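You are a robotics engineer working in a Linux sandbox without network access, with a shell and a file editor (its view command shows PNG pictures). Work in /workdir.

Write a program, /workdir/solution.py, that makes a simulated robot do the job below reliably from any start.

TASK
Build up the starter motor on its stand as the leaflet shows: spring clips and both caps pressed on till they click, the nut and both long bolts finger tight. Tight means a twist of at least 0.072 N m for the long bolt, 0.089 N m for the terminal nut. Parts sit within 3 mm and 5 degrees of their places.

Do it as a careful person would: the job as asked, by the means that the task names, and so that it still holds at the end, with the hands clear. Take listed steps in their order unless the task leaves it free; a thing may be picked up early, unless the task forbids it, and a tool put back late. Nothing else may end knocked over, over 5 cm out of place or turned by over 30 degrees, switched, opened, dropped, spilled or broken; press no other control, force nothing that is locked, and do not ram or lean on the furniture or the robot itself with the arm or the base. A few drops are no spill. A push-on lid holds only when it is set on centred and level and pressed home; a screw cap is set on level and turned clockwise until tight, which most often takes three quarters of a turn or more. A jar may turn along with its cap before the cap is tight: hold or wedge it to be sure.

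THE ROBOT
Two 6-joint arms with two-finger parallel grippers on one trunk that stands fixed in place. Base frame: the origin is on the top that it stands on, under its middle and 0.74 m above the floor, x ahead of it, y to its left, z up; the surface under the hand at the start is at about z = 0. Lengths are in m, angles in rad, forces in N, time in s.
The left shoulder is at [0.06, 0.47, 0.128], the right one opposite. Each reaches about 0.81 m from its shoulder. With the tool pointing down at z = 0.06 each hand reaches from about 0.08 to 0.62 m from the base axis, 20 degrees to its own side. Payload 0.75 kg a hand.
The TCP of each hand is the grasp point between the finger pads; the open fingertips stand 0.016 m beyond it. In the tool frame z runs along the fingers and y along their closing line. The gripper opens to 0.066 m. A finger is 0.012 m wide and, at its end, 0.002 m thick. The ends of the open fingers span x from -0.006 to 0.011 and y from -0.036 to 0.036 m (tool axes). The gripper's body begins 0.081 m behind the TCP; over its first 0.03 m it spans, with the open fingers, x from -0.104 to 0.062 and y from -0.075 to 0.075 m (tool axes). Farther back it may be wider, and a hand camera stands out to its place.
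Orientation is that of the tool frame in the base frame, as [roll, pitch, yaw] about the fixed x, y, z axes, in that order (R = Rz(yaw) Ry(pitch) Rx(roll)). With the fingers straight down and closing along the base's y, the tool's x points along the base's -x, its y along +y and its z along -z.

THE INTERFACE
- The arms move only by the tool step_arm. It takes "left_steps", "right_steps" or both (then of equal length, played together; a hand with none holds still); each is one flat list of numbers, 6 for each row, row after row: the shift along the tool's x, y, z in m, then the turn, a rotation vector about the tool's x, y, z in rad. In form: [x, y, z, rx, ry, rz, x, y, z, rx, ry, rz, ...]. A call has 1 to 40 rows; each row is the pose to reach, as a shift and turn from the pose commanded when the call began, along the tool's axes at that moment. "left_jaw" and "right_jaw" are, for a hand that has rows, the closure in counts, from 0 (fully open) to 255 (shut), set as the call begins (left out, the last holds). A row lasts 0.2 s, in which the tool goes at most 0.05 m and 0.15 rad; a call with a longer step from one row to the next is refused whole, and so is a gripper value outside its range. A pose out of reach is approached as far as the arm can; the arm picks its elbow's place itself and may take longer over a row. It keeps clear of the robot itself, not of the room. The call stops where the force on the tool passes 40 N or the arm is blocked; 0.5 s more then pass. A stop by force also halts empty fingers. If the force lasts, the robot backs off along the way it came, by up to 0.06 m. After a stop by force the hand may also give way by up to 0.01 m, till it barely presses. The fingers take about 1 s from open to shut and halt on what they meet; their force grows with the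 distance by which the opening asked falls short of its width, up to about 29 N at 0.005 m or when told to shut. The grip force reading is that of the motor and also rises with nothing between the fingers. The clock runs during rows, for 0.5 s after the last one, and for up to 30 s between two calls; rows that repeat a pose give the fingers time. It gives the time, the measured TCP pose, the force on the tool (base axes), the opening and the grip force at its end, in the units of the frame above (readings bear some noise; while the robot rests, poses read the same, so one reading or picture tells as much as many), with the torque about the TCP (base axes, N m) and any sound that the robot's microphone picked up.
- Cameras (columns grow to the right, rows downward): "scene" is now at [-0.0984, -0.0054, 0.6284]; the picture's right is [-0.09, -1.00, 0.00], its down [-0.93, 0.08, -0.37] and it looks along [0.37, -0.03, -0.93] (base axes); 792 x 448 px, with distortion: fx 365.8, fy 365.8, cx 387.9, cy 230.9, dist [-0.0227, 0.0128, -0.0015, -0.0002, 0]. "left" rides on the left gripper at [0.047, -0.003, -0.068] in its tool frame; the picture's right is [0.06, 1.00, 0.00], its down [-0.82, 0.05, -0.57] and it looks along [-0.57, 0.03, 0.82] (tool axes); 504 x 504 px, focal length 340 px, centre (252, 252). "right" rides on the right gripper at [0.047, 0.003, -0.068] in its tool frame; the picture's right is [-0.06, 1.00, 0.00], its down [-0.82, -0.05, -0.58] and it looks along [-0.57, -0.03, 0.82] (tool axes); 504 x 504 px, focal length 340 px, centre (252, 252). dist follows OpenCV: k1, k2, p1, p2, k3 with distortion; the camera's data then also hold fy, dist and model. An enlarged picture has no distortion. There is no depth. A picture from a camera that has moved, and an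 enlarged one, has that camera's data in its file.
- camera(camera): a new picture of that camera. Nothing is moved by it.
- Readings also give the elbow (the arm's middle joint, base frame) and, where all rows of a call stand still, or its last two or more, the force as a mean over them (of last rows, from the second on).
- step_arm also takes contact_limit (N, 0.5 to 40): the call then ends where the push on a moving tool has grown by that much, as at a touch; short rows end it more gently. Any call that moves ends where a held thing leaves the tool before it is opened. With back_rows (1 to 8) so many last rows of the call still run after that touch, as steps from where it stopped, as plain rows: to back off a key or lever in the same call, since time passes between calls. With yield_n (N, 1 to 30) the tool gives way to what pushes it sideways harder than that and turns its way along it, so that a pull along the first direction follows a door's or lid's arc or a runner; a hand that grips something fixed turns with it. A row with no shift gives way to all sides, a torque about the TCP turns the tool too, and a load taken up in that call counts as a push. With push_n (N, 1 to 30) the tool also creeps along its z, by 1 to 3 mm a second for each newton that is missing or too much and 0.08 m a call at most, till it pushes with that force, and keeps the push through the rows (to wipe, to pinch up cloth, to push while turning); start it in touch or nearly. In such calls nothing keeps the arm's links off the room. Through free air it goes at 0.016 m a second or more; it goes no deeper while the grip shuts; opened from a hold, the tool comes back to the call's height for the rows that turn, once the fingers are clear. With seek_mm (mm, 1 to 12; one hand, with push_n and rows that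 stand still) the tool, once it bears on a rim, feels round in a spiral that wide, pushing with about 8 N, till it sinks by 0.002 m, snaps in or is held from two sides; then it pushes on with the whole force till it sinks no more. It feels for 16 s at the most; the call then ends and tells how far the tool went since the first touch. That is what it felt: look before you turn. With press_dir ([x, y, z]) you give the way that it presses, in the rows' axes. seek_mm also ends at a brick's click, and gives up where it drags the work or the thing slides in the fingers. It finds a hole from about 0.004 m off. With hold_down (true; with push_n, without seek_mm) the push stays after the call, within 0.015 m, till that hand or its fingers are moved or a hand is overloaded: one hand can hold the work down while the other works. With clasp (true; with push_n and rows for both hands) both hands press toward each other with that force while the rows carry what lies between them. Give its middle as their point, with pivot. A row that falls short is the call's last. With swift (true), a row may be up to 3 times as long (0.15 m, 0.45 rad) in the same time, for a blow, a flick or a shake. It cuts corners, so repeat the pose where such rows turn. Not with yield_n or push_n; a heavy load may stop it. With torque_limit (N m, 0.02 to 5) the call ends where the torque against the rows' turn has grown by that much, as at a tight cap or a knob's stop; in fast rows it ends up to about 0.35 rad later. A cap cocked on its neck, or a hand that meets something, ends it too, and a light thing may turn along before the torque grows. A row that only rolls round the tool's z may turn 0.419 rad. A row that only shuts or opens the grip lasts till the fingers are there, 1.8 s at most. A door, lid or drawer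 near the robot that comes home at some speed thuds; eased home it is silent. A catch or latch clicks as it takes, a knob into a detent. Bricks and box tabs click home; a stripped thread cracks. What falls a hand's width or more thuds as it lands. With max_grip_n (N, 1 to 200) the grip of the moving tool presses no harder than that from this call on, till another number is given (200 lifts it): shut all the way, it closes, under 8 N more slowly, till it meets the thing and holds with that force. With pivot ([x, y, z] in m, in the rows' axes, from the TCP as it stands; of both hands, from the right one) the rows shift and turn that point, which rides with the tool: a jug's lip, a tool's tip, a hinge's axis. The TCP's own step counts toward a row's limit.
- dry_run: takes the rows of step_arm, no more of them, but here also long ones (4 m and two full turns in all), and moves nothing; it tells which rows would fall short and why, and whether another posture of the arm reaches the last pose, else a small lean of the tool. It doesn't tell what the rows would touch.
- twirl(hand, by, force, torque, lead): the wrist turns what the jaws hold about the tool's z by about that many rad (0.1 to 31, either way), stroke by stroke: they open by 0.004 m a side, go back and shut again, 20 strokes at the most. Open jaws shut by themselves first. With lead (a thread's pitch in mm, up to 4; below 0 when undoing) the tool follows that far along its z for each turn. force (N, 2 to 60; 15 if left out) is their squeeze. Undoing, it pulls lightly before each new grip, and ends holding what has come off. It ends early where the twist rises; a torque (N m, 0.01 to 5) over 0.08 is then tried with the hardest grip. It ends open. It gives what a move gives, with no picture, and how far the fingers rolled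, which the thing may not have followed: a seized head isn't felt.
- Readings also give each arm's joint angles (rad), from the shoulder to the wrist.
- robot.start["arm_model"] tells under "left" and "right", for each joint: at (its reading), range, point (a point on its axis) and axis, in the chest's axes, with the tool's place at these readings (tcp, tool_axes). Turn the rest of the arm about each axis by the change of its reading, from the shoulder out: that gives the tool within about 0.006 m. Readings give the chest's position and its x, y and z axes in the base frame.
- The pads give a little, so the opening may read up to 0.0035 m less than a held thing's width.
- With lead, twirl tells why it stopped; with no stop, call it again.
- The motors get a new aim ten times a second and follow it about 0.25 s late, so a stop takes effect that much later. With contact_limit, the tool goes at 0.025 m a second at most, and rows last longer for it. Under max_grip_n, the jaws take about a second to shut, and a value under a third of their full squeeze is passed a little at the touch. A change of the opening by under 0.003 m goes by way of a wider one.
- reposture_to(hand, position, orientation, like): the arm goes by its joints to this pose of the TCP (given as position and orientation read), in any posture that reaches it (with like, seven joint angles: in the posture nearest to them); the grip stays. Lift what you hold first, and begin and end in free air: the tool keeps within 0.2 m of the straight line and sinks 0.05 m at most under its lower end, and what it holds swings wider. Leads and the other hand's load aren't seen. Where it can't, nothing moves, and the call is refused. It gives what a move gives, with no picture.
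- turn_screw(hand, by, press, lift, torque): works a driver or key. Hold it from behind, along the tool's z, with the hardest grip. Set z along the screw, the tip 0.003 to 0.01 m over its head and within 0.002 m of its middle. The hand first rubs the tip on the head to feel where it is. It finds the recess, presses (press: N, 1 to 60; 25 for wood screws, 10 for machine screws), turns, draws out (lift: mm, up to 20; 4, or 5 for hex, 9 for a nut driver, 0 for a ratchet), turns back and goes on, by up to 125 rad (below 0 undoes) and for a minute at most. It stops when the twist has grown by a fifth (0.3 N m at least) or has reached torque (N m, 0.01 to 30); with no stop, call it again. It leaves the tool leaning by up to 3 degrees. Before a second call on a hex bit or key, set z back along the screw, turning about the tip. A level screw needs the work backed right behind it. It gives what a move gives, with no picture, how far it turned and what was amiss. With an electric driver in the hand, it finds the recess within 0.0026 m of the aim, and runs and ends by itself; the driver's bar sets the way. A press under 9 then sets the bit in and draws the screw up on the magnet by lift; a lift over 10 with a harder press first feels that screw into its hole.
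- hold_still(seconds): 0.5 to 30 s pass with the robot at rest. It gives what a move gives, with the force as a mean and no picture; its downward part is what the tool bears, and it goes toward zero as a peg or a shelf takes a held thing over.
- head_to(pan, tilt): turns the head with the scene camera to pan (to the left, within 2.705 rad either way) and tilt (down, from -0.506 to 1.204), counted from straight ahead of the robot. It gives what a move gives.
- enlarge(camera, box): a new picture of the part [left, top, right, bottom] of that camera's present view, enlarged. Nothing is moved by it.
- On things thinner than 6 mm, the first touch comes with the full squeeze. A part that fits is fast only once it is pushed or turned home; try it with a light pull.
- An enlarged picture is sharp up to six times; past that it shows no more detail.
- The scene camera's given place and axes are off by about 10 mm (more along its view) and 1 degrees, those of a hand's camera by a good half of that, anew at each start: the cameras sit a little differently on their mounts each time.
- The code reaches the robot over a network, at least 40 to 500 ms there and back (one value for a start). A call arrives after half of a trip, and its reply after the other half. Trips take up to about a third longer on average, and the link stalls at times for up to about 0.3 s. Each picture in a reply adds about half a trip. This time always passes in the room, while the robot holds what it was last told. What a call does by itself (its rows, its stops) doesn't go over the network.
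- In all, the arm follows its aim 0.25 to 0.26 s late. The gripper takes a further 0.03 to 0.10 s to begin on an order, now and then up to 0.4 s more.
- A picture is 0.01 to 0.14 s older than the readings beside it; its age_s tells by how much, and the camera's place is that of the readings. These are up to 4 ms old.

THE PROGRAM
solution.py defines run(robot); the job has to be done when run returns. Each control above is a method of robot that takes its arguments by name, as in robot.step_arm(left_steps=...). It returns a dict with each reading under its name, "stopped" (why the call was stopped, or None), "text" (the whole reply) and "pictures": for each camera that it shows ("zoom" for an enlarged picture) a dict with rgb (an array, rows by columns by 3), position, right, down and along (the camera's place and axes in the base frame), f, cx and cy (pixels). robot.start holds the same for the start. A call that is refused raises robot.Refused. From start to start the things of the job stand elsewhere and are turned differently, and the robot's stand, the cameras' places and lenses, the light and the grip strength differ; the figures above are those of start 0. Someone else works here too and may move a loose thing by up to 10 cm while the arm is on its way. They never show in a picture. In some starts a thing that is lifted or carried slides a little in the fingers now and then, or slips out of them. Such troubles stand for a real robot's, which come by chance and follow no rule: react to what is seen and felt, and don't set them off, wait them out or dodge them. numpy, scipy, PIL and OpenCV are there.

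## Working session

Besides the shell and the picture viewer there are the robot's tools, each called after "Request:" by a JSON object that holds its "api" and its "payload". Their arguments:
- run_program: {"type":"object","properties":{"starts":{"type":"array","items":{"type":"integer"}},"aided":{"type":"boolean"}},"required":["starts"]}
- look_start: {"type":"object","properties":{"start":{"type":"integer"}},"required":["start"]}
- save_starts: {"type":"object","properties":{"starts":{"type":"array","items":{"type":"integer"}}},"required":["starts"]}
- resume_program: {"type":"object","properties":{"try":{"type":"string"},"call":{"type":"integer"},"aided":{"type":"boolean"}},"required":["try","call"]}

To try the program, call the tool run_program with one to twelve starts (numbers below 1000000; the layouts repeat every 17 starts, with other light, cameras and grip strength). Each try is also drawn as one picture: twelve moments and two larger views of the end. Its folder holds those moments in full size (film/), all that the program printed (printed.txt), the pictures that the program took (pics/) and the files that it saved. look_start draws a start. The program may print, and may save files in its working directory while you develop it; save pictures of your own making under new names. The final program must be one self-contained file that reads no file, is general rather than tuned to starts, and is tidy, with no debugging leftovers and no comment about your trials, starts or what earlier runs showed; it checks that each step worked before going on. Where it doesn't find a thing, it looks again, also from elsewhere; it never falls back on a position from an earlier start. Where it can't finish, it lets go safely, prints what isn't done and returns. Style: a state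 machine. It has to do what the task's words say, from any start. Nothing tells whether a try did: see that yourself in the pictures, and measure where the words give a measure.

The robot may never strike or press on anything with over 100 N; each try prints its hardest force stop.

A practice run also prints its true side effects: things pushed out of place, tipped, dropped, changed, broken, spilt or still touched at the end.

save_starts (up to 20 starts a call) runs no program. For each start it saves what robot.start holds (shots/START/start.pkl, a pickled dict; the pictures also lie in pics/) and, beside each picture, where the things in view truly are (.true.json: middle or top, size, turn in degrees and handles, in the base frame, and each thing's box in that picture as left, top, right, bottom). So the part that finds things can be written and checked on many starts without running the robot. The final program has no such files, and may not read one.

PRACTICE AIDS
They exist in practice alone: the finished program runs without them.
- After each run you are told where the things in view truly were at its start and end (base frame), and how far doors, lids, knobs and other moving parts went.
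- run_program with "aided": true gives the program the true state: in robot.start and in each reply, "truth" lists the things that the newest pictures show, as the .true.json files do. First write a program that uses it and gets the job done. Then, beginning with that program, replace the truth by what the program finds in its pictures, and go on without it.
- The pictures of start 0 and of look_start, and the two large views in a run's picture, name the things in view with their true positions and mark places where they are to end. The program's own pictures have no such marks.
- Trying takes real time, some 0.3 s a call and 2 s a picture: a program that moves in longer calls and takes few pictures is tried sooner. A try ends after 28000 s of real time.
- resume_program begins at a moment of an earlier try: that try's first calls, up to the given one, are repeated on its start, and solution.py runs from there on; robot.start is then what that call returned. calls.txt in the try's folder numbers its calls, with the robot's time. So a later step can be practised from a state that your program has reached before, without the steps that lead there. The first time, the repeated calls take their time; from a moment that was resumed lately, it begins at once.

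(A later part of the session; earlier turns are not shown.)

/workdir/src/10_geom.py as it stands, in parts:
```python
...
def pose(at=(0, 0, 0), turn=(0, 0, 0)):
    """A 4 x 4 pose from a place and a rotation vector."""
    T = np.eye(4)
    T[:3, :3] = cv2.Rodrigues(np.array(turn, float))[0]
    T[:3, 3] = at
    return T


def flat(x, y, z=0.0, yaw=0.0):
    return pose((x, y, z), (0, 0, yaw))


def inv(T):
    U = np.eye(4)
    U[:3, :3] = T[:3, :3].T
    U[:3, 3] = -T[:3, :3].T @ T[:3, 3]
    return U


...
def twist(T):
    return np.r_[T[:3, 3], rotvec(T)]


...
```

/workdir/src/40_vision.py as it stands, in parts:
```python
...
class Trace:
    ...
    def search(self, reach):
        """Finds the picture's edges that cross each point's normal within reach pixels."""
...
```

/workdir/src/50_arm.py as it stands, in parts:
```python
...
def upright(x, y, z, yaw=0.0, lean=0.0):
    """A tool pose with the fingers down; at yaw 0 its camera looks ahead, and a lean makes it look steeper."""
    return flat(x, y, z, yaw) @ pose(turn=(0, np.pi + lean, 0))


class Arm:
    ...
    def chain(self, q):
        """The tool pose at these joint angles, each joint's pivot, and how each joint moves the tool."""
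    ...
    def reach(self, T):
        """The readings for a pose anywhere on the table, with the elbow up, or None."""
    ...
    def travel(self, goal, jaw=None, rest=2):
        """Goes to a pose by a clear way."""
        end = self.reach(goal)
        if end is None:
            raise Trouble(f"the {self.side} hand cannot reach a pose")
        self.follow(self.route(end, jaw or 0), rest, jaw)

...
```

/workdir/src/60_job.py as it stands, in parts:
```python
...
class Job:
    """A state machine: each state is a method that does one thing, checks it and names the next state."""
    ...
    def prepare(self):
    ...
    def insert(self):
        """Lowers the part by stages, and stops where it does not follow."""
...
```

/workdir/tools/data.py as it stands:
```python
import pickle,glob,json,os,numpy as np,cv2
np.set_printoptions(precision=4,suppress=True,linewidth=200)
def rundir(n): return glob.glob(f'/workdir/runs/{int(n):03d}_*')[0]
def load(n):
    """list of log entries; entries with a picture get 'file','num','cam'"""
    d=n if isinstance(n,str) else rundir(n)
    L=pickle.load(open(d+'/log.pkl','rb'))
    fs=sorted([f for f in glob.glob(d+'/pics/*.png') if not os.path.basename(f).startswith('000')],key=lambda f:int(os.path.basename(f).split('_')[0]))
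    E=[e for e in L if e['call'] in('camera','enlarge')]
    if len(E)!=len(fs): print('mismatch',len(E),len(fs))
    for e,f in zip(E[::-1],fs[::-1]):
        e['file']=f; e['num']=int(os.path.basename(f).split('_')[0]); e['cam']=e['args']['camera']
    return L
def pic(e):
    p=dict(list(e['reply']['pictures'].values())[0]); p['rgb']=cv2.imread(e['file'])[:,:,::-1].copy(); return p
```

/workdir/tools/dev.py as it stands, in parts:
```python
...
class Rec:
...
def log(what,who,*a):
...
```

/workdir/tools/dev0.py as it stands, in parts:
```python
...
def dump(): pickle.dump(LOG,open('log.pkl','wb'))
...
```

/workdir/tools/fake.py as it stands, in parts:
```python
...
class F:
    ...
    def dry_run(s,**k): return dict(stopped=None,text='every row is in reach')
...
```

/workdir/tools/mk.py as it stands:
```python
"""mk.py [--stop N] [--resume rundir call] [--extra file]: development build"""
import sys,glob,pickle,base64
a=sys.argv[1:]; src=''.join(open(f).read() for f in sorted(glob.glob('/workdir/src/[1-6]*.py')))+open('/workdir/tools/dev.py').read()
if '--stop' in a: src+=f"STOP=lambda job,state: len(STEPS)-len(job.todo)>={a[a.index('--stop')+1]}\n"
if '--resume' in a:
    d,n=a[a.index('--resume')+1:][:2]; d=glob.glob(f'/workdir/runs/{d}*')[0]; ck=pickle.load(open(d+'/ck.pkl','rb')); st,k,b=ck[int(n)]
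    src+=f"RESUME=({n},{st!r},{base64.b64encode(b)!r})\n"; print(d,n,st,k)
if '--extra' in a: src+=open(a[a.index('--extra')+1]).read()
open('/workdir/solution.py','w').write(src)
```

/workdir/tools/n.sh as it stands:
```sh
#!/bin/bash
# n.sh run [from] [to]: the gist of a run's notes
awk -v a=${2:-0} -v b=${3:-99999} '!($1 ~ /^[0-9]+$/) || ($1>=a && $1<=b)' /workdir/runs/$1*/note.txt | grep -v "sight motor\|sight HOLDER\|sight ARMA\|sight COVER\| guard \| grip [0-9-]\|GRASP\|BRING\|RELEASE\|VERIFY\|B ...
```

View /tmp/a.png

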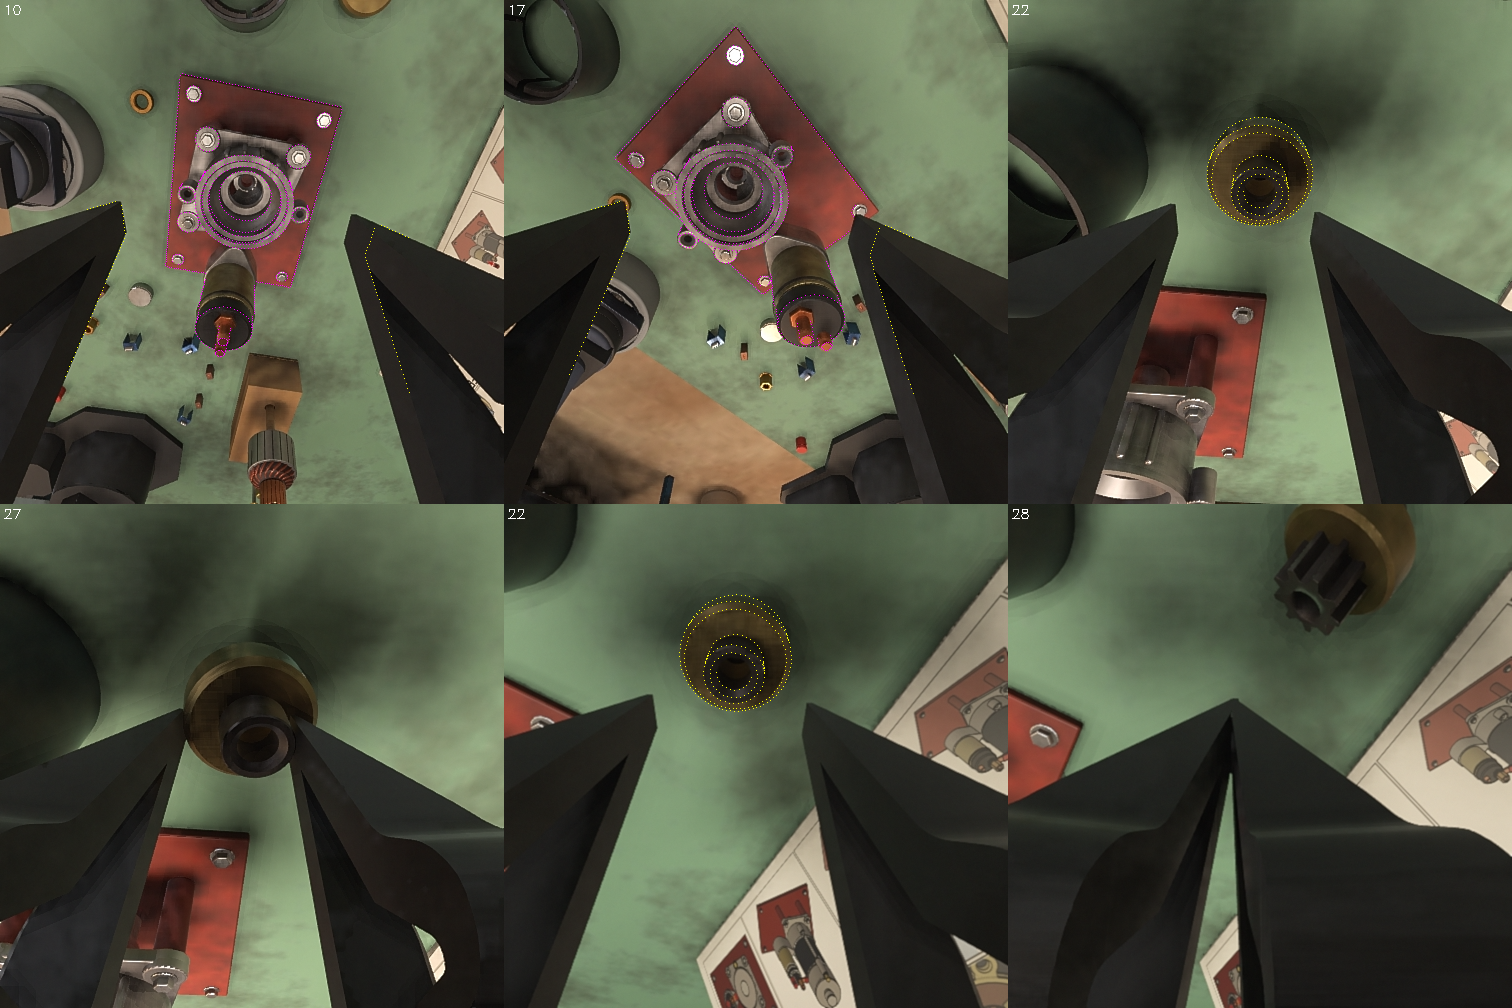

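```bash
cd /workdir && grep -n "trouble\|STOPPED\|said" runs/020_start17/note.txt runs/020_start21/note.txt | grep -v "heard: snap\|torque" | cut -d/ -f2- | cut -c1-220 | head -30; cat > tools/calls.py <<'E'
"""calls.py run from to: readings of each call"""
import sys; sys.path.insert(0,'/workdir/tools')
from data import *
d=glob.glob(f'/workdir/runs/{sys.argv[1]}*')[0]; a,b=int(sys.argv[2]),int(sys.argv[3]); key=sys.argv[4] if len(sys.argv)>4 else None
np.set_printoptions(precision=1,suppress=True)
for e in pickle.load(open(d+'/log.pkl','rb')):
    if a<=e['n']<=b:
        r=e['reply']; k=e['args']; s='left' if any('left' in str(x) for x in list(k)+[k.get('hand'),k.get('camera')]) else 'right'
        o=[e['n'],e['call'][:6],len(k.get(s+'_steps',[]))//6,k.get(s+'_jaw','')]
        if s+'_position' in r: o+=[r['time_s'],np.array(r[s+'_position'])*1e3,'F',np.array(r[s+'_ft_force']),'w',round(r[s+'_width']*1e3,1),'g',r[s+'_grip_force']]
        if key: o+=[(np.round(np.array(t['centre'])*1e3).tolist(),[round(1e3*z) for z in t['foot_top_z']],t['yaw'],t['tilt']) for t in r.get('truth',[]) if key in t['name']]
        o+=[l for l in r.get('text','').splitlines() if 'heard' in l]+[r.get('stopped') or '']
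        print(*o)
E
python tools/calls.py 020_start23 25 31 pinion; python tools/calls.py 015_start3 24 34 pinion
```

```text
020_start17/note.txt:89:77   trouble the field housing is no longer in the hand
020_start17/note.txt:91:78 STOPPED step_arm stopped in row 3 (left hand): the held thing left the tool; the commanded pose is now the measured one
020_start17/note.txt:92:79   trouble the left arm stopped short: stopped in row 3 (left hand): the held thing left the tool; the commanded pose is now the measured one
020_start17/note.txt:498:403   said: heard: pop
020_start17/note.txt:627:520   trouble the spring clip is out of reach
020_start17/note.txt:668:562   trouble the spring clip is out of reach
020_start17/note.txt:704:600   trouble the spring clip is out of reach
020_start17/note.txt:740:638   trouble the spring clip is out of reach
020_start17/note.txt:776:676   trouble the spring clip is out of reach
020_start17/note.txt:812:714   trouble the spring clip is out of reach
020_start17/note.txt:848:752   trouble the spring clip is out of reach
020_start17/note.txt:884:790   trouble the spring clip is out of reach
020_start17/note.txt:920:828   trouble the spring clip is out of reach
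020_start21/note.txt:483:405   said: heard: pop
020_start21/note.txt:517:426   said: heard: pop
020_start21/note.txt:690:560   trouble the end cover is no longer in the hand
25 step_a 3  54.0 [296.5 147.1  55.5] F [-8.4 10.7 -1.8] w 39.9 g 0.0 ([298.0, 153.0, 22.0], [0, 43], -77.0, 0) 
26 step_a 1 255 55.3 [296.4 146.8  55.7] F [ 2.8 -4.4  1.7] w 18.2 g 23.0 ([299.0, 154.0, 22.0], [0, 43], -82.0, 0) 
27 step_a 5  56.9 [295.9 147.5  84.1] F [-0.4  1.5 -8.8] w 0.0 g 17.8 ([308.0, 201.0, 20.0], [-12, 53], 52.0, 126) 
28 camera 0  ([308.0, 201.0, 20.0], [-12, 53], 52.0, 125) 
29 camera 0  ([307.0, 201.0, 20.0], [-12, 53], 53.0, 125) 
30 step_a 1 209 58.5 [296.1 147.2  84.3] F [ 1.7 -1.6 -0.9] w 11.9 g 0.2 ([307.0, 201.0, 20.0], [-12, 53], 53.0, 125) 
31 step_a 7  60.5 [294.6 147.9 133.6] F [ 0.2  0.3 -9.5] w 11.9 g 0.1 ([307.0, 201.0, 20.0], [-12, 53], 53.0, 125) 
24 step_a 4  53.9 [264.8 166.8  64.9] F [ 0.6 -1.8  5.1] w 40.2 g 0.0 ([262.0, 168.0, 22.0], [0, 43], -78.0, 0) 
25 step_a 3  55.2 [264.5 167.7  59.6] F [ 4.  -6.4  1.7] w 40.2 g 0.1 ([262.0, 168.0, 22.0], [0, 43], -78.0, 0) 
26 step_a 1 255 56.0 [264.5 167.8  59.5] F [ 0.  -0.5  0. ] w 18.3 g 25.4 ([262.0, 168.0, 22.0], [0, 43], -83.0, 0) 
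27 step_a 5  57.3 [263.6 167.4  79.4] F [ 1.4 -1.6  4.8] w 0.0 g 19.4 ([261.0, 170.0, 22.0], [0, 43], -83.0, 0) stopped in row 4 (left hand): the held thing left the tool; the commanded pose is now the measured one
```

```bash
cd /workdir && tools/n.sh 020_start17 64 125 | cut -c1-250; python tools/calls.py 020_start17 72 82 housing;  tools/n.sh 020_start21 550 580 | cut -c1-250; python tools/calls.py 020_start21 555 563 cover
```

```text
64 sight PLATE 0.63 380 [0.6 -0.5 -0.6 0. 0.5 0. ] | verify felt [0.1 0.1 1. -0.4 -0.6 -30.2] seen [0.3 -0.7 -0.4 0.2 0.5 -30.2] TRUE re plate [-0.5 -1. ] z[78, 97] yaw -113.0 tilt 0 | [104s] CHOOSE field housing
65 grips 13.5 0.0 23 True
67 sight HOUSING 0.69 259 [0.1 -0. -0.1 0.1 0.1 -1.5] | part [0.1 -0.1 -0. 0. 0. 0. ] [-68.9 127.2 -0. ] 0 TRUE housing [-69.5 127. ] z[0, 64] yaw -91.0 tilt 0
70 lowered [-0.2 0.1 -0.3]
71 grasped 3.2
73 held HOUSING 0.59 162 [1.3 2.4 -1.1 -0. -1.2 -0.7] | hold 7.6 [1.3 2.4 -1.1 0. -1.1 -0.7]
75 held HOUSING 0.37 180 [6.2 -0.9 -6.5 -1. -6.4 -0. ] | hold 124.1 [7.6 1.4 -7.4 -1.1 -7.5 -0.7] | align [-1.8 0.6 5.2] [-2.2 5.5 0.3]
77 held HOUSING 0.26 210 [11.4 -10.2 -13.3 -5.7 -10.5 1.4] | trouble the field housing is no longer in the hand | [122s] RECOVER
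78 STOPPED step_arm stopped in row 3 (left hand): the held thing left the tool; the commanded pose is now the measured one
79 trouble the left arm stopped short: stopped in row 3 (left hand): the held thing left the tool; the commanded pose is now the measured one | [125s] RECOVER
83 [128s] INSPECT
87 inspected 0.6 628 [-1.2 -1.7 -0.3 0.1 -0.1 -0.6] | inspected 0.4 626 [-0.9 -1.4 1.4 -0.9 -2.7 4. ] | [134s] CHOOSE armature
90 fingers fingers 0.92 111 [-1.4 -1. -4. -0.7 -0.4 -0.8]
97 fingers fingers 0.89 111 [0. 0.1 0. -0. 0. 0.1]
100 grips 13.5 0.0 44.7 True
102 part [-4.4 -1.6 -0.3 -0.1 1.1 0. ] [72.6 -260.1 3.6] -12 TRUE armature [74.5 -258. ] z[4, 182] yaw -90.0 tilt 0
105 lowered [-0.1 0.1 -0.8]
106 grasped 24.1
108 held ARMATURE 0.5 304 [0.4 1.6 -0.3 0.4 -0.3 0. ] | hold 1.2 [0.4 1.6 -0.3 0.4 -0.3 0. ]
110 held ARMATURE 0.48 307 [-0.5 -0.8 -0.3 -0.3 0.2 -0. ] | hold 1.4 [-0.1 0.8 -0.6 0.1 -0.1 0. ] | align [-1.2 -1.4 -1.1] [0.8 0. -0.4]
113 entry [-0.1 0.6 1.9]
114 stage 128.5 [-0.2 0.6 1.2]
115 stage 121.7 [0.1 0.5 1.5]
116 stage 115.0 [-0.2 -1. 1.5]
117 stage 108.2 [-0.1 -0.8 1.1]
118 stage 101.4 [0. -0.7 0.9]
119 stage 94.7 [-0. -0.4 2.3]
120 stage 87.9 [-1.6 0.2 2.3]
121 stage 81.2 [0.3 -0.1 1.8]
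122 stage 74.4 [0.2 -1. -0.5]
123 stage 67.6 [0.2 -0.2 0.5]
124 stage 60.9 [-0.1 -0.4 0.7]
125 stage 54.1 [-0.1 -0.5 -1.4]
72 step_a 5  117.1 [149.5 136.7  97.5] F [ -0.5  -1.3 -14.3] w 3.2 g 22.0 ([116.0, 135.0, 58.0], [25, 91], -95.0, 1) 
73 camera 0  ([116.0, 135.0, 58.0], [25, 91], -95.0, 1) 
74 step_a 8  120.0 [213.   21.2 175.1] F [ -7.1  17.9 -11.6] w 4.3 g 22.3 ([187.0, 6.0, 127.0], [87, 167], -68.0, 13) 
75 camera 0  ([187.0, 6.0, 127.0], [87, 167], -68.0, 13) 
76 step_a 5  122.3 [217.9  22.  180. ] F [-2.5  3.8 -8.8] w 3.1 g 22.0 ([192.0, 6.0, 126.0], [86, 167], -70.0, 14) 
77 camera 0  ([192.0, 6.0, 126.0], [86, 167], -70.0, 14) 
78 step_a 3  124.0 [217.6  21.4 191.7] F [-1.5  4.9 -2.7] w 0.0 g 17.0 ([184.0, 3.0, 114.0], [82, 146], -69.0, 0) stopped in row 3 (left hand): the held thing left the tool; the commanded pose is now the measured one
79 repost 0  124.9 [214.8  19.7 192.3] F [ 3.2 -7.3 -0.7] w 0.0 g 17.1 ([184.0, 3.0, 114.0], [82, 146], -69.0, 0) 
80 camera 0  ([184.0, 3.0, 114.0], [82, 146], -69.0, 0) 
81 step_a 1 209 126.4 [215.4  19.3 192.4] F [ 1.2 -4.5  0.3] w 12.1 g 0.0 ([184.0, 3.0, 114.0], [82, 146], -69.0, 0) 
82 step_a 7  128.4 [216.1  21.6 240.3] F [-6.8 15.8 -8.4] w 12.1 g 0.0 ([184.0, 3.0, 114.0], [82, 146], -69.0, 0) 

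551 sight COLLAR 0.65 129 [0.2 1.2 0.5 0.1 0.8 0. ] | verify felt [0.6 0.2 0.5 0.1 -0.2 -150. ] seen [0.8 -0.7 0.9 0.6 0.7 -149.9] TRUE t collar [0.5 -1. ] z[169, 176] yaw 158.0 tilt 0 | [769s] CHOOSE end cover
552 grips 13.5 0.0 42 True
554 part [-1.4 -1.5 0. 0. -0. 0.3] [-154.5 302.8 0. ] 5 TRUE nd cover [-153.5 304. ] z[0, 46] yaw -85.0 tilt 0
557 lowered [-0.8 0.1 -0.8]
558 grasped 20.5
560 trouble the end cover is no longer in the hand | [782s] RECOVER
564 [786s] SURVEY
568 survey [] | [789s] CHOOSE end cover
569 grips 13.5 0.0 42 True
571 part [-1.4 -1.3 0.1 -0. -0. 0.3] [-144.1 298.3 0.1] 1 TRUE nd cover [-143.5 299. ] z[0, 46] yaw -89.0 tilt 0
574 lowered [0.1 0.3 -0.9]
575 grasped 21.2
577 held COVER 0.55 504 [-0.2 0.8 0.2 0.3 -0.1 0.2] | hold 0.7 [-0.2 0.8 0.2 0.3 -0.1 0.2]
579 held COVER 0.59 506 [-0.2 -0.2 -0.2 -0.4 0.3 0.1] | hold 0.8 [-0.4 0.6 0. -0.1 0.2 0.3] | align [-1.6 -0. -1.3] [0.5 -0.3 -0.8]
555 step_a 4  777.6 [ 26.1 302.   56.4] F [-0.5 -1.5  6.9] w 41.8 g 0.1 ([32.0, 309.0, 23.0], [0, 46], -85.0, 0) 
556 step_a 3  778.8 [ 28.  300.7  49.7] F [-1.7 -0.5  6.9] w 41.8 g 0.0 ([32.0, 309.0, 23.0], [0, 46], -85.0, 0) 
557 step_a 3  780.0 [ 29.5 300.7  46.7] F [-3.6 -3.7 12.1] w 41.5 g 0.0 ([32.0, 309.0, 23.0], [0, 46], -85.0, 0) 
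558 step_a 1 255 780.8 [ 29.8 300.2  46.9] F [-1.4  0.3  0.3] w 20.5 g 33.3 ([33.0, 308.0, 23.0], [0, 46], -85.0, 0) 
559 step_a 5  782.3 [ 31.7 301.4  76. ] F [-1.3 -0.3 -8.4] w 0.2 g 16.4 ([42.0, 304.0, 23.0], [0, 46], -89.0, 0) 
560 camera 0  ([42.0, 304.0, 23.0], [0, 46], -89.0, 0) 
561 camera 0  ([42.0, 304.0, 23.0], [0, 46], -89.0, 0) 
562 step_a 1 208 783.8 [ 32.3 301.2  76.2] F [-1.6 -0.6 -0.5] w 11.7 g 0.1 ([42.0, 304.0, 23.0], [0, 46], -89.0, 0) 
563 step_a 7  785.8 [ 33.6 301.1 125.7] F [-2.1 -0.7 -9.2] w 11.7 g 0.1 ([42.0, 304.0, 23.0], [0, 46], -89.0, 0) 
```

```bash
cd /workdir && grep -h "held HOUSING" runs/0{15,20}*/note.txt | cut -c1-90; python tools/show.py 020_start17 73 75 77 --only HOUSING --cols 3
```

```text
82     held HOUSING 0.57 164 [ 1.9  0.4 -1.1  0.8 -1.2  0.4] ± [0.1 0.1 0.3 0.1 0.2]
84     held HOUSING 0.73 164 [ 0.6  0.4 -0.2  0.2 -0.7 -0.1] ± [0.1 0.1 0.3 0.1 0.1]
86     held HOUSING 0.72 164 [ 0.  0.  0. -0. -0. -0.] ± [0.1 0.1 0.3 0.1 0.1]
88     held HOUSING 0.71 164 [ 0. -0. -0. -0. -0. -0.] ± [0.1 0.1 0.3 0.1 0.1]
87     held HOUSING 0.43 151 [ 1.9 -0.4 -0.9  0.1 -0.6  0.6] ± [0.2 0.2 0.3 0.1 0.2]
89     held HOUSING 0.64 152 [ 0.4  0.3  0.1  0.1 -0.4 -0. ] ± [0.1 0.1 0.3 0.1 0.1]
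91     held HOUSING 0.64 152 [ 0.1  0.   0.   0.  -0.  -0. ] ± [0.1 0.1 0.3 0.1 0.1]
93     held HOUSING 0.65 152 [ 0.  0. -0.  0.  0. -0.] ± [0.1 0.1 0.3 0.1 0.1]
81     held HOUSING 0.54 144 [ 1.8 -0.  -1.1  0.4 -0.9  0.5] ± [0.1 0.1 0.3 0.1 0.1]
83     held HOUSING 0.7 145 [ 0.1  0.3  0.1  0.2 -0.1 -0. ] ± [0.1 0.1 0.3 0.1 0.1]
85     held HOUSING 0.7 145 [ 0.   0.1 -0.   0.1 -0.   0. ] ± [0.1 0.1 0.3 0.1 0.1]
73     held HOUSING 0.59 162 [ 1.3  2.4 -1.1 -0.  -1.2 -0.7] ± [0.1 0.1 0.3 0.1 0.1]
75     held HOUSING 0.37 180 [ 6.2 -0.9 -6.5 -1.  -6.4 -0. ] ± [0.2 0.1 0.3 0.1 0.2]
77     held HOUSING 0.26 210 [ 11.4 -10.2 -13.3  -5.7 -10.5   1.4] ± [0.3 0.2 0.3 0.2 0.2]
76     held HOUSING 0.51 190 [-0.3  1.1 -0.8 -0.  -0.2 -0.4] ± [0.2 0.1 0.2 0.1 0.2]
78     held HOUSING 0.58 190 [ 0.6  0.4  0.3  0.2 -0.5 -0. ] ± [0.1 0.1 0.2 0.1 0.1]
80     held HOUSING 0.56 191 [-0.1 -0.1 -0.1  0.   0.1  0. ] ± [0.1 0.1 0.2 0.1 0.1]
82     held HOUSING 0.56 191 [-0.   0.  -0.   0.1 -0.   0. ] ± [0.1 0.1 0.2 0.1 0.1]
```

View /tmp/a.png

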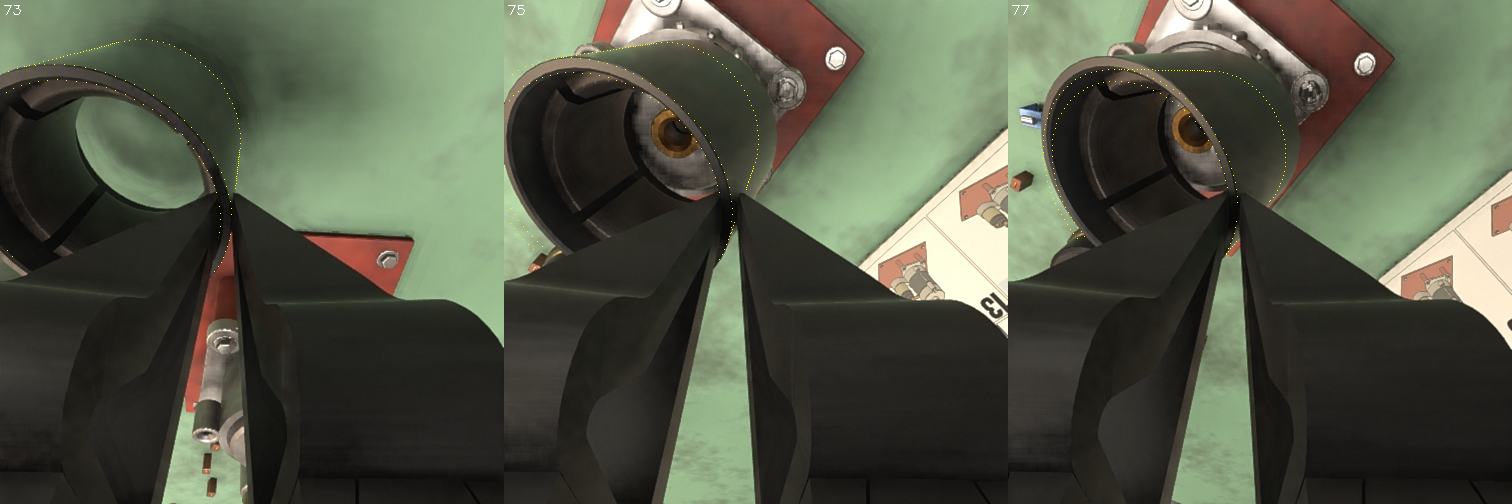

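```bash
cd /workdir && grep -v "sight motor\|sight HOLDER\| guard " runs/020_start17/note.txt | awk '$1>=385 && $1<=530' | sed 's/ ±.*//; s/  */ /g; s/\[ /[/g' | grep -v "held CLIP\|ALIGN\|INSERT\|BRING\|GRASP\|APPROACH\|VERIFY\|BOOK\|RELEASE\|sight CLIP" | cut -c1-140 | awk '{n=$1; if(n==p){$1=""; printf " |%s",$0} else printf "\n%s",$0; p=n}' | cut -c1-260
```

```text
385 stage 12.5 [-0.4 0.9 1.9]
386 stage 8.0 [-0.4 0.8 1.8]
387 stage 3.5 [0.5 0.8 2.2] | [602s] PRESS
388 pressed 5 [0.7 0.8 -0.3] 15.1 
389 pressed 8 [0.8 0.9 -0.3] 15.1 
390 pressed 11 [1. 0.9 -0.3] 15.1 
391 pressed 14 [1. 0.9 -0.4] 15.1 
392 pressed 18 [1.1 1.2 -0.3] 15.2 
393 pressed 23 [2. 2.1 1.3] 15.8 
395 pulled -1.1 10.5 | [617s] BACK_OFF | missed [-1.2 -1.9] 10.5 [0. 0.]
397 hold 69.3 [-4.6 -0.2 7.5 0.5 -2.1 0.2] | align [-1.2 0.2 -0.3] [-0.4 0.2 -0.2]
398 entry [0.4 -0.1 3.2]
399 stage 12.5 [0.5 0.1 1.2]
400 stage 8.0 [0.3 -0.3 -0. ]
401 stage 3.5 [0.6 0.1 1.8] | [624s] PRESS
402 said: heard: snap | pressed 5 [0.8 0.5 0.3] 15.5 snap
403 said: heard: pop
406 verify felt [-0.5 -0.8 1.1 -0.2 -0.2 -180. ] seen [0.4 0. 1.3 0.8 1.5 179.8] TRUE er brush [13.5 14. ] z[149, 165] yaw -135.0 tilt 0 | [629s] CHOOSE spring clip
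446 grips 4.4 0.0 31.9 False
448 part [0.7 1.6 -0. 0. -0. 2.5] [-111.1 -96.5 -0. ] 114 TRUE ing clip [-109.5 -97. ] z[0, 24] yaw -66.0 tilt 0
451 lowered [-0.3 0.4 0.5]
452 grasped 11.1
454 hold 1.4 [-0.1 0.1 0.7 -0.3 0.3 -0.5] | [651s] SET_DOWN
456 hold 9.8 [-0.1 0.2 0.1 -2.7 -0.2 -0.2]
459 lowered [-0.1 1.2 0.9]
465 grips 13.5 0.0 36.3 True
467 part [8.2 -0.2 -0. 0. 0. -11.6] [-18.3 -248.7 -0. ] -41 TRUE ing clip [-16.5 -249. ] z[0, 24] yaw 139.0 tilt 0
469 grips 13.5 0.0 36.3 True
471 part [0.2 0. -0. 0. 0. 0.4] [-18.1 -248.8 -0. ] -41 TRUE ing clip [-16.5 -249. ] z[0, 24] yaw 139.0 tilt 0
474 lowered [-0.5 -0.2 0.2]
475 grasped 15.5
477 hold 3.2 [0.2 -0.1 0.5 0.1 1.3 -0.2]
480 hold 4.2 [-0.5 0.2 -1.1 0.6 1. 0. ] | align [0.6 0.9 -3.1] [0.2 -0.5 -0.6]
482 entry [-0. -0.2 0.7]
483 stage 12.5 [-0.2 -0.7 -1.4]
484 stage 8.0 [-0.1 -0.6 0.1]
485 stage 3.5 [0.4 -0.4 1.7] | [702s] PRESS
486 said: heard: snap | pressed 5 [0.3 0.2 1.6] 15.5 snap
490 verify felt [-0.3 -0.2 -1.6 -0.5 -0. -0.1] seen [-0.2 0.4 1.3 -1.5 -1.1 -0.3] TRUE ing clip [-15.5 15. ] z[149, 174] yaw -46.0 tilt 0 | [707s] CHOOSE spring clip
520 trouble the spring clip is out of reach | [707s] RECOVER
524 [716s] INSPECT 
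528 inspected 0.3 376 [-0.2 -0.1 2.4 -1.2 0.1 90. ] | inspected 0.3 364 [0.1 1.4 2.8 1.7 -3. 86.5] | [724s] SURVEY
```

```bash
cd /workdir && grep -A3 " guard " runs/020_start17/note.txt | grep -v "^--" | awk '($1>=407 && $1<=411) || ($1>=444 && $1<=446) || ($1>=491 && $1<=493) || ($1>=533 && $1<=536)' | cut -c1-420; grep " guard " runs/020_start21/note.txt | grep -v "every row" | cut -c1-300 | head
```

```text
407   guard right hand would fall short: row 3, 4, 5 (row 3: joint 6 at its end (1 is at the shoulder); short by 0.021 m and 1.902 rad; another posture of the arm reaches the last pose)
408   guard right hand would fall short: row 3, 4, 5 (row 3: joint 6 at its end (1 is at the shoulder); short by 0.021 m and 1.902 rad; another posture of the arm reaches the last pose)
409   guard right hand would fall short: row 3, 4, 5 (row 3: joint 6 at its end (1 is at the shoulder); short by 0.022 m and 1.902 rad; another posture of the arm reaches the last pose)
410   guard right hand would fall short: row 3, 4, 5 (row 3: joint 6 at its end (1 is at the shoulder); short by 0.02 m and 1.885 rad; another posture of the arm reaches the last pose)
411   guard every row is in reach
444   guard right hand would fall short: row 3, 4, 5 (row 3: joint 6 at its end (1 is at the shoulder); short by 0.022 m and 1.902 rad; another posture of the arm reaches the last pose)
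445   guard right hand would fall short: row 3, 4, 5 (row 3: joint 6 at its end (1 is at the shoulder); short by 0.02 m and 1.885 rad; another posture of the arm reaches the last pose)
446   guard every row is in reach
446   grips 4.4 0.0 31.9 False
491   guard right hand would fall short: row 4, 5 (row 4: joint 6 at its end (1 is at the shoulder); short by 0.022 m and 0.89 rad; no clear posture reaches the last pose from here; it does with the tool turned by [-0.279, 0.436, 0.017] rad about the base axes)
492   guard right hand would fall short: row 4, 5 (row 4: the arm would meet the robot's body; short by 0.011 m and 0.017 rad; no clear posture reaches the last pose from here; it does with the tool turned by [-0.506, 0.122, 0.017] rad about the base axes)
493   guard right hand would fall short: row 4, 5 (row 4: the arm would meet the robot's body; short by 0.012 m and 0.017 rad; no clear posture reaches the last pose from here; it does with the tool turned by [-0.279, 0.436, 0.017] rad about the base axes)
533   guard right hand would fall short: row 4, 5 (row 4: the arm would meet the robot's body; short by 0.033 m and 0.297 rad; no clear posture reaches the last pose from here)
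534   guard right hand would fall short: row 4, 5 (row 4: the arm would meet the robot's body; short by 0.029 m and 0.279 rad; no clear posture reaches the last pose from here)
535   guard right hand would fall short: row 4, 5 (row 4: the arm would meet the robot's body; short by 0.027 m and 0.087 rad; no clear posture reaches the last pose from here)
536   guard right hand would fall short: row 4, 5 (row 4: the arm would meet the robot's body; short by 0.019 m and 0.052 rad; no clear posture reaches the last pose from here)
260   guard right hand would fall short: row 4, 5 (row 4: joint 6 at its end (1 is at the shoulder); short by 0.03 m and 1.85 rad; another posture of the arm reaches the last pose)
262   guard right hand would fall short: row 3, 4, 5 (row 3: joint 6 at its end (1 is at the shoulder); short by 0.025 m and 1.676 rad; another posture of the arm reaches the last pose)
263   guard right hand would fall short: row 3, 4, 5 (row 3: joint 6 at its end (1 is at the shoulder); short by 0.025 m and 1.676 rad; another posture of the arm reaches the last pose)
458   guard left hand would fall short: row 3, 4, 5 (row 3: the arm would meet the other arm; short by 0.134 m and 0.663 rad; no clear posture reaches the last pose from here)
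459   guard left hand would fall short: row 3, 4, 5 (row 3: the arm would meet the other arm; short by 0.116 m and 0.087 rad; no clear posture reaches the last pose from here)
460   guard left hand would fall short: row 3, 4, 5 (row 3: the arm would meet the other arm; short by 0.116 m and 0.087 rad; no clear posture reaches the last pose from here)
461   guard left hand would fall short: row 3, 4, 5 (row 3: the arm would meet the other arm; short by 0.146 m and 0.297 rad; no clear posture reaches the last pose from here)
462   guard left hand would fall short: row 3, 4, 5 (row 3: the arm would meet the other arm; short by 0.146 m and 0.297 rad; no clear posture reaches the last pose from here)
463   guard left hand would fall short: row 3, 4, 5 (row 3: the arm would meet the other arm; short by 0.134 m and 0.663 rad; no clear posture reaches the last pose from here)
464   guard left hand would fall short: row 3, 4, 5 (row 3: the arm would meet the other arm; short by 0.127 m and 0.611 rad; no clear posture reaches the last pose from here)
```

```bash
cd /workdir && cat > /tmp/x.py <<'E'
def run(robot):
    job=Job(Rec(robot)); job.prepare(); h=job.hands['right']; out=[]
    def sweep(poses):
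        qs=[h.reach(T) for T in poses]; n=next((i for i,q in enumerate(qs) if q is None),len(qs))
        if n<2: return None
        way=[h.q+(qs[0]-h.q)*t for t in np.linspace(0,1,7)[1:-1]]+qs[:n]
        st=np.array([twist(inv(h.command)@h.chain(q)[0]) for q in way])
        a=robot.dry_run(right_steps=(st*(.001,.001,.001,1,1,1)).ravel().tolist())['text']
        m=re.search(r"fall short: row (\d+)",a); k=int(m[1])-6 if m else None
        return k,n,a[:200],qs[:n]
    h.travel(upright(230,-300,150,0.8))
    rs=np.arange(270,95,-5)
    for z in (26,70,130):
      for lean,side in [(l,0) for l in (-0.8,-0.4,0,0.2,0.4,0.6,0.8)]+[(0,0.4),(0,0.8)]:
        for roll in (0,0.8,1.57,2.4,2.95):
            poses=[flat(60,-470,0,0.9)@flat(r,0,z)@pose(turn=(side,lean,0))@upright(0,0,0,roll) for r in rs]
            out.append(('base',z,lean,side,roll,rs,sweep(poses)))
    h.travel(upright(150,-200,150,1.2))
    rs=np.arange(210,35,-5)
    for b in (-1.57,-0.9):
      for z in (26,100):
        for lean in (0,0.4):
          for roll in (0,0.8,-0.8,1.57,-1.57,2.4,-2.4):
            poses=[flat(0,0,0,b)@flat(r,0,z)@pose(turn=(0,lean,0))@upright(0,0,0,np.pi+roll) for r in rs]
            out.append(('pole',z,lean,b,roll,rs,sweep(poses)))
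    pickle.dump(out,open('guard.pkl','wb'))
E
python tools/mk.py --extra /tmp/x.py
```

```text
(no output)
```

Request:
{"api": "run_program", "payload": {"starts": [17]}}

```text
start 17: the program ran to its end; ended at 64 s after 191 calls; force stops 0; side effects: none; picture: runs/021_start17/film.png
truly, at the start (base frame, m): drive pinion middle [0.243, 0.191, 0.022], turned -69.0 degrees; round centre plate middle [0.335, 0.28, 0.01], turned -79.0 degrees; field housing middle [0.116, 0.132, 0.032], turned -91.0 degrees; small armature middle [0.26, -0.253, 0.093], turned -90.0 degrees; strapped brush holder middle [0.167, 0.291, 0.008], turned -85.0 degrees; thrust collar middle [0.022, 0.072, 0.004], turned -88.0 degrees; eared end cover middle [0.035, 0.256, 0.023], turned -110.0 degrees; copper brush middle [0.143, -0.151, 0.008], turned -113.0 degrees; copper brush middle [0.138, -0.26, 0.008], turned -110.0 degrees; copper brush middle [0.075, -0.157, 0.008], turned -90.0 degrees; copper brush middle [0.133, -0.201, 0.008], turned -96.0 degrees; spring clip middle [0.076, -0.092, 0.012], turned -66.0 degrees; spring clip middle [0.182, -0.267, 0.012], turned -106.0 degrees; spring clip middle [0.058, -0.285, 0.012], turned -76.0 degrees; spring clip middle [0.174, -0.393, 0.012], turned -103.0 degrees; long bolt middle [0.26, -0.31, 0.063], turned -90.0 degrees
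truly, at the end (base frame, m): drive pinion middle [0.243, 0.191, 0.022], turned -69.0 degrees; round centre plate middle [0.335, 0.28, 0.01], turned -79.0 degrees; field housing middle [0.116, 0.132, 0.032], turned -91.0 degrees; small armature middle [0.26, -0.253, 0.093], turned -90.0 degrees; strapped brush holder middle [0.167, 0.291, 0.008], turned -85.0 degrees; thrust collar middle [0.022, 0.072, 0.004], turned -88.0 degrees; eared end cover middle [0.035, 0.256, 0.023], turned -110.0 degrees; copper brush middle [0.143, -0.151, 0.008], turned -113.0 degrees; copper brush middle [0.138, -0.26, 0.008], turned -110.0 degrees; copper brush middle [0.075, -0.157, 0.008], turned -90.0 degrees; copper brush middle [0.133, -0.201, 0.008], turned -96.0 degrees; spring clip middle [0.076, -0.092, 0.012], turned -66.0 degrees; spring clip middle [0.182, -0.267, 0.012], turned -106.0 degrees; spring clip middle [0.058, -0.285, 0.012], turned -76.0 degrees; spring clip middle [0.174, -0.393, 0.012], turned -103.0 degrees; long bolt middle [0.26, -0.35, 0.063], turned -90.0 degrees
```

```bash
cd /workdir && python - <<'E'
import pickle,numpy as np,re,collections
O=pickle.load(open('runs/021_start17/guard.pkl','rb')); rows=collections.OrderedDict()
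for w,z,lean,side,roll,rs,r in O:
    if r is None: s='  -- '
    else:
        k,n,a,qs=r
        s=f'({rs[n-1]})' if k is None else f"{rs[max(k,0)]}{'B' if 'body' in a else 'j' if 'joint' in a else '?'}{'!' if k<1 else ''}"
        if k is not None and k>=0 and 'body' in a and roll==0: s+=f"[q2 {qs[k][1]:.2f} q3 {qs[k][2]:.2f} q5 {qs[k][4]:.2f}]"
    rows.setdefault((w,z,lean,side),[]).append(s)
for k,v in rows.items(): print(k,' '.join(v))
E
```

```text
('base', 26, -0.8, 0) (220) (220) 230B 270?! 270?!
('base', 26, -0.4, 0) 200B[q2 -0.50 q3 2.85 q5 0.40] 185B 215B 210B 255B
('base', 26, 0, 0) 135B[q2 -0.51 q3 2.78 q5 0.87] 165B 170B 170B 145B
('base', 26, 0.2, 0) 120B[q2 -0.39 q3 2.72 q5 1.01] 150B 160B 155B 130B
('base', 26, 0.4, 0) 120B[q2 -0.20 q3 2.62 q5 1.13] 140B 150B 145B 120B
('base', 26, 0.6, 0) 115B[q2 -0.04 q3 2.54 q5 1.25] 140B 150B 140B 120B
('base', 26, 0.8, 0) 115B[q2 0.13 q3 2.45 q5 1.37] 140B 145B 140B 120B
('base', 26, 0, 0.4) 130B[q2 -0.37 q3 2.76 q5 1.01] 170B 170B   --  270j!
('base', 26, 0, 0.8) 155B[q2 0.02 q3 2.61 q5 1.19] 170B 175B   --  270j!
('base', 70, -0.8, 0) 210B[q2 -0.85 q3 2.99 q5 0.20] 195B 230B 235B   -- 
('base', 70, -0.4, 0) 130B[q2 -1.10 q3 2.88 q5 0.96] 165B 180B 175B 180B
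('base', 70, 0, 0) 120B[q2 -0.72 q3 2.71 q5 1.15] 145B 160B 150B 125B
('base', 70, 0.2, 0) 120B[q2 -0.53 q3 2.63 q5 1.24] 140B 150B 145B 125B
('base', 70, 0.4, 0) 125B[q2 -0.32 q3 2.53 q5 1.34] 140B 150B 140B 125B
('base', 70, 0.6, 0) 125B[q2 -0.15 q3 2.45 q5 1.45] 140B 150B 140B 125B
('base', 70, 0.8, 0) 125B[q2 0.01 q3 2.38 q5 1.56] 140B 145B 140B 125B
('base', 70, 0, 0.4) 120B[q2 -0.57 q3 2.70 q5 1.26] 145B 160B (190) 270j!
('base', 70, 0, 0.8) 120B[q2 -0.23 q3 2.65 q5 1.41] 140B 165B   --  270j!
('base', 130, -0.8, 0) (145) (145) (145) 150B 190B
('base', 130, -0.4, 0) (100) (100) (100) (100) 125B
('base', 130, 0, 0) (100) (100) (100) (100) (100)
('base', 130, 0.2, 0) (100) (100) (100) (100) (100)
('base', 130, 0.4, 0) (100) (100) (100) (100) (100)
('base', 130, 0.6, 0) (100) (100) (100) (100) (100)
('base', 130, 0.8, 0) (100) (100) (100) (100) (100)
('base', 130, 0, 0.4) (100) (100) (100) (130) 270j!
('base', 130, 0, 0.8) (100) (100) (100)   --  270j!
('pole', 26, 0, -1.57) 130B[q2 0.18 q3 2.07 q5 0.90] 90B 90B 100B 100B 85B 85B
('pole', 26, 0.4, -1.57) 75B[q2 0.15 q3 2.17 q5 0.43] 75B 75B 85B 85B 80B   -- 
('pole', 100, 0, -1.57) 115B[q2 0.09 q3 1.90 q5 1.15] 95B 85B 85B 85B 75B 65B
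('pole', 100, 0.4, -1.57) (40) 50B 50B 55B 55B 50B 50B
('pole', 26, 0, -0.9) 120B[q2 0.26 q3 1.94 q5 0.94] 90B 90B 100B 100B (205) 85B
('pole', 26, 0.4, -0.9) 60B[q2 0.26 q3 2.01 q5 0.62] 75B 75B   --  85B 80B 80B
('pole', 100, 0, -0.9) 95B[q2 0.20 q3 1.75 q5 1.19] 60B 60B 75B 70B (205) 55B
('pole', 100, 0.4, -0.9) 40B[q2 0.16 q3 1.85 q5 0.84] 40B 40B 65B 65B (65) 45B
```

```bash
cd /workdir && tools/n.sh 020_start17 368 386 | cut -c1-250; python tools/calls.py 020_start17 376 405 clip | sed 's/step_a//; s/(\[[0-9.]*, -[0-9][0-9][0-9.]*[^)]*)//g; s/(\[76.0[^)]*)//' | cut -c1-170
```

```text
369 held CLIP 0.64 132 [-1.9 -1.2 2.7 -0. 3.9 -0. ] | hold 31.5 [-1.6 -0. 3.4 0.9 -4.6 0.2] | align [0.1 -2.9 -1.7] [-3.2 3.6 -0.1]
371 held CLIP 0.58 141 [-0.4 -0. 0.6 -0.3 0.4 -0.1] | hold 29.2 [-1.9 -0.1 3.7 0.6 -4. 0.1] | align [-0.4 -0.3 -0.1] [-0.4 0.2 0.2]
372 entry [-0.4 0. 0.8]
373 stage 3.5 [0.4 -0.1 1.6] | [580s] PRESS
374 pressed 5 [0.4 0.3 -0.1] 14.9
375 pressed 8 [0.6 0.4 -0.1] 14.9
376 pressed 11 [0.8 0.4 -0.5] 14.9
377 pressed 14 [0.9 0.7 -0.4] 14.9
378 pressed 18 [0.9 1.4 -0.5] 14.9
379 pressed 23 [2.7 2.7 2.5] 15.6
381 pulled -2.4 7.3 | missed [-1.9 -2.3] 7.3 [0. 0.]
383 held CLIP 0.59 148 [-1.8 0. 3.3 0.1 1.3 -0.2] | hold 53.3 [-3.9 -0.1 6.4 0.8 -2.4 -0.1] | align [-1.5 -1. -1.9] [-1.1 1.1 0.3]
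384 entry [-0.5 -0.2 0.7]
385 stage 12.5 [-0.4 0.9 1.9]
386 stage 8.0 [-0.4 0.8 1.8]
376  6  585.0 [196.   13.2 175. ] F [ 4.6 14.1 17.7] w 14.9 g 22.2  ([200.0, 19.0, 162.0], [149, 175], 46.0, 8)   
377  7  587.0 [195.9  12.8 174.9] F [ 5.3 18.6 20.1] w 14.9 g 22.1  ([199.0, 19.0, 162.0], [149, 175], 46.0, 8)   
378  9  589.5 [195.9  11.9 175. ] F [ 6.3 19.6 24.6] w 14.9 g 21.7  ([199.0, 18.0, 162.0], [149, 175], 46.0, 8)   
379  10  592.1 [194.2  10.5 172. ] F [ 4.4 13.1 21.9] w 15.6 g 22.0  ([199.0, 18.0, 162.0], [149, 175], 46.0, 10)   
380  1  592.9 [194.4  10.5 172.1] F [-1.1 -2.9 -3.2] w 15.6 g 21.1  ([199.0, 18.0, 162.0], [149, 175], 46.0, 10)   
381  4  594.4 [194.9  10.8 181.8] F [-3.3 -9.2 -6. ] w 15.3 g 21.3  ([199.0, 18.0, 172.0], [159, 185], 46.0, 10)   
382  6  596.2 [197.6  13.7 194.7] F [ -5.3 -17.6  -6.1] w 15.3 g 21.8  ([202.0, 21.0, 184.0], [171, 197], 45.0, 8)   
383 camera 0   ([202.0, 21.0, 184.0], [171, 197], 45.0, 8)   
384  3  598.9 [196.4  13.3 190.3] F [ -5.2 -18.3  -7.1] w 15.3 g 21.9  ([200.0, 20.0, 180.0], [167, 192], 45.0, 6)   
385  3  600.2 [196.5  12.5 182.7] F [3.7 9.9 3.4] w 15.3 g 22.6  ([200.0, 19.0, 172.0], [159, 185], 45.0, 6)   
386  2  601.2 [196.5  12.6 178.3] F [ 3.7 12.6  5.1] w 15.3 g 22.0  ([200.0, 20.0, 168.0], [155, 180], 45.0, 6)   
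387  2  602.2 [195.7  12.7 173.5] F [ 5.1 13.4  5.2] w 15.3 g 21.4  ([200.0, 20.0, 163.0], [150, 175], 45.0, 6)   
388  4  603.7 [195.4  12.5 172.4] F [ 6.6 16.1 14.4] w 15.1 g 22.3  ([200.0, 20.0, 162.0], [149, 174], 45.0, 6)   
389  5  605.3 [195.3  12.4 172.4] F [-1.  -5.9  4.1] w 15.1 g 21.9  ([200.0, 19.0, 162.0], [149, 175], 45.0, 6)   
390  6  607.1 [195.1  12.2 172.3] F [ 4.8 12.  17.6] w 15.1 g 22.2  ([199.0, 19.0, 162.0], [149, 175], 45.0, 7)   
391  7  609.2 [195.1  12.1 172.4] F [ 5.  14.3 18.8] w 15.1 g 21.9  ([199.0, 19.0, 162.0], [149, 175], 45.0, 7)   
392  9  611.6 [194.9  11.7 172.3] F [ 6.4 16.5 23.8] w 15.2 g 21.6  ([199.0, 19.0, 162.0], [149, 175], 45.0, 7)   
393  10  614.3 [194.1  10.7 170.6] F [ 6.2 18.7 28.1] w 15.8 g 22.4  ([199.0, 18.0, 162.0], [149, 175], 45.0, 7)   
394  1  615.1 [194.3  10.7 170.8] F [-0.2 -1.1 -2.7] w 15.8 g 22.5  ([199.0, 18.0, 162.0], [149, 175], 45.0, 7)   
395  4  616.6 [194.8  10.7 182.4] F [ -3.3 -11.8  -7.6] w 15.5 g 22.2  ([199.0, 18.0, 174.0], [161, 186], 45.0, 7)   
396  5  618.2 [197.1  12.3 192.1] F [ -6.  -17.6  -5.8] w 15.5 g 22.0  ([202.0, 20.0, 183.0], [170, 196], 45.0, 6)   
397 camera 0   ([202.0, 20.0, 183.0], [170, 196], 45.0, 6)   
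398  2  620.8 [195.3  12.8 186.8] F [ 3.9 12.3  5.5] w 15.5 g 22.1  ([200.0, 20.0, 178.0], [165, 190], 45.0, 5)   
399  2  621.9 [195.2  12.7 182.4] F [ 2.3 12.2  6.4] w 15.5 g 22.3  ([200.0, 20.0, 173.0], [161, 186], 45.0, 5)   
400  2  622.9 [195.4  13.1 179.1] F [ 3.9 10.1  5.3] w 15.5 g 21.9  ([200.0, 21.0, 170.0], [157, 183], 45.0, 5)   
401  3  624.1 [195.2  12.8 172.8] F [ 3.  12.6  5.2] w 15.5 g 22.0  ([200.0, 20.0, 164.0], [151, 176], 45.0, 5)   
402  4  625.6 [195.   12.5 170.8] F [1.1 5.8 5.7] w 15.5 g 21.4  ([200.0, 20.0, 162.0], [149, 174], 45.0, 5)   heard: snap 
403  1  626.4 [195.3  12.2 172.2] F [ -3.5 -11.5  -6.3] w 15.0 g 21.9  ([200.0, 20.0, 163.0], [150, 176], 45.0, 5)   heard: pop 
404  1 158 627.8 [195.2  12.3 173.4] F [-2.8 -9.6 -6.8] w 25.1 g 0.1  ([201.0, 20.0, 163.0], [150, 175], 44.0, 0)   
405  5  629.4 [195.6  11.8 207.2] F [ -6.  -19.3  -7.7] w 25.1 g 0.0  ([201.0, 20.0, 163.0], [150, 175], 44.0, 0)   
```

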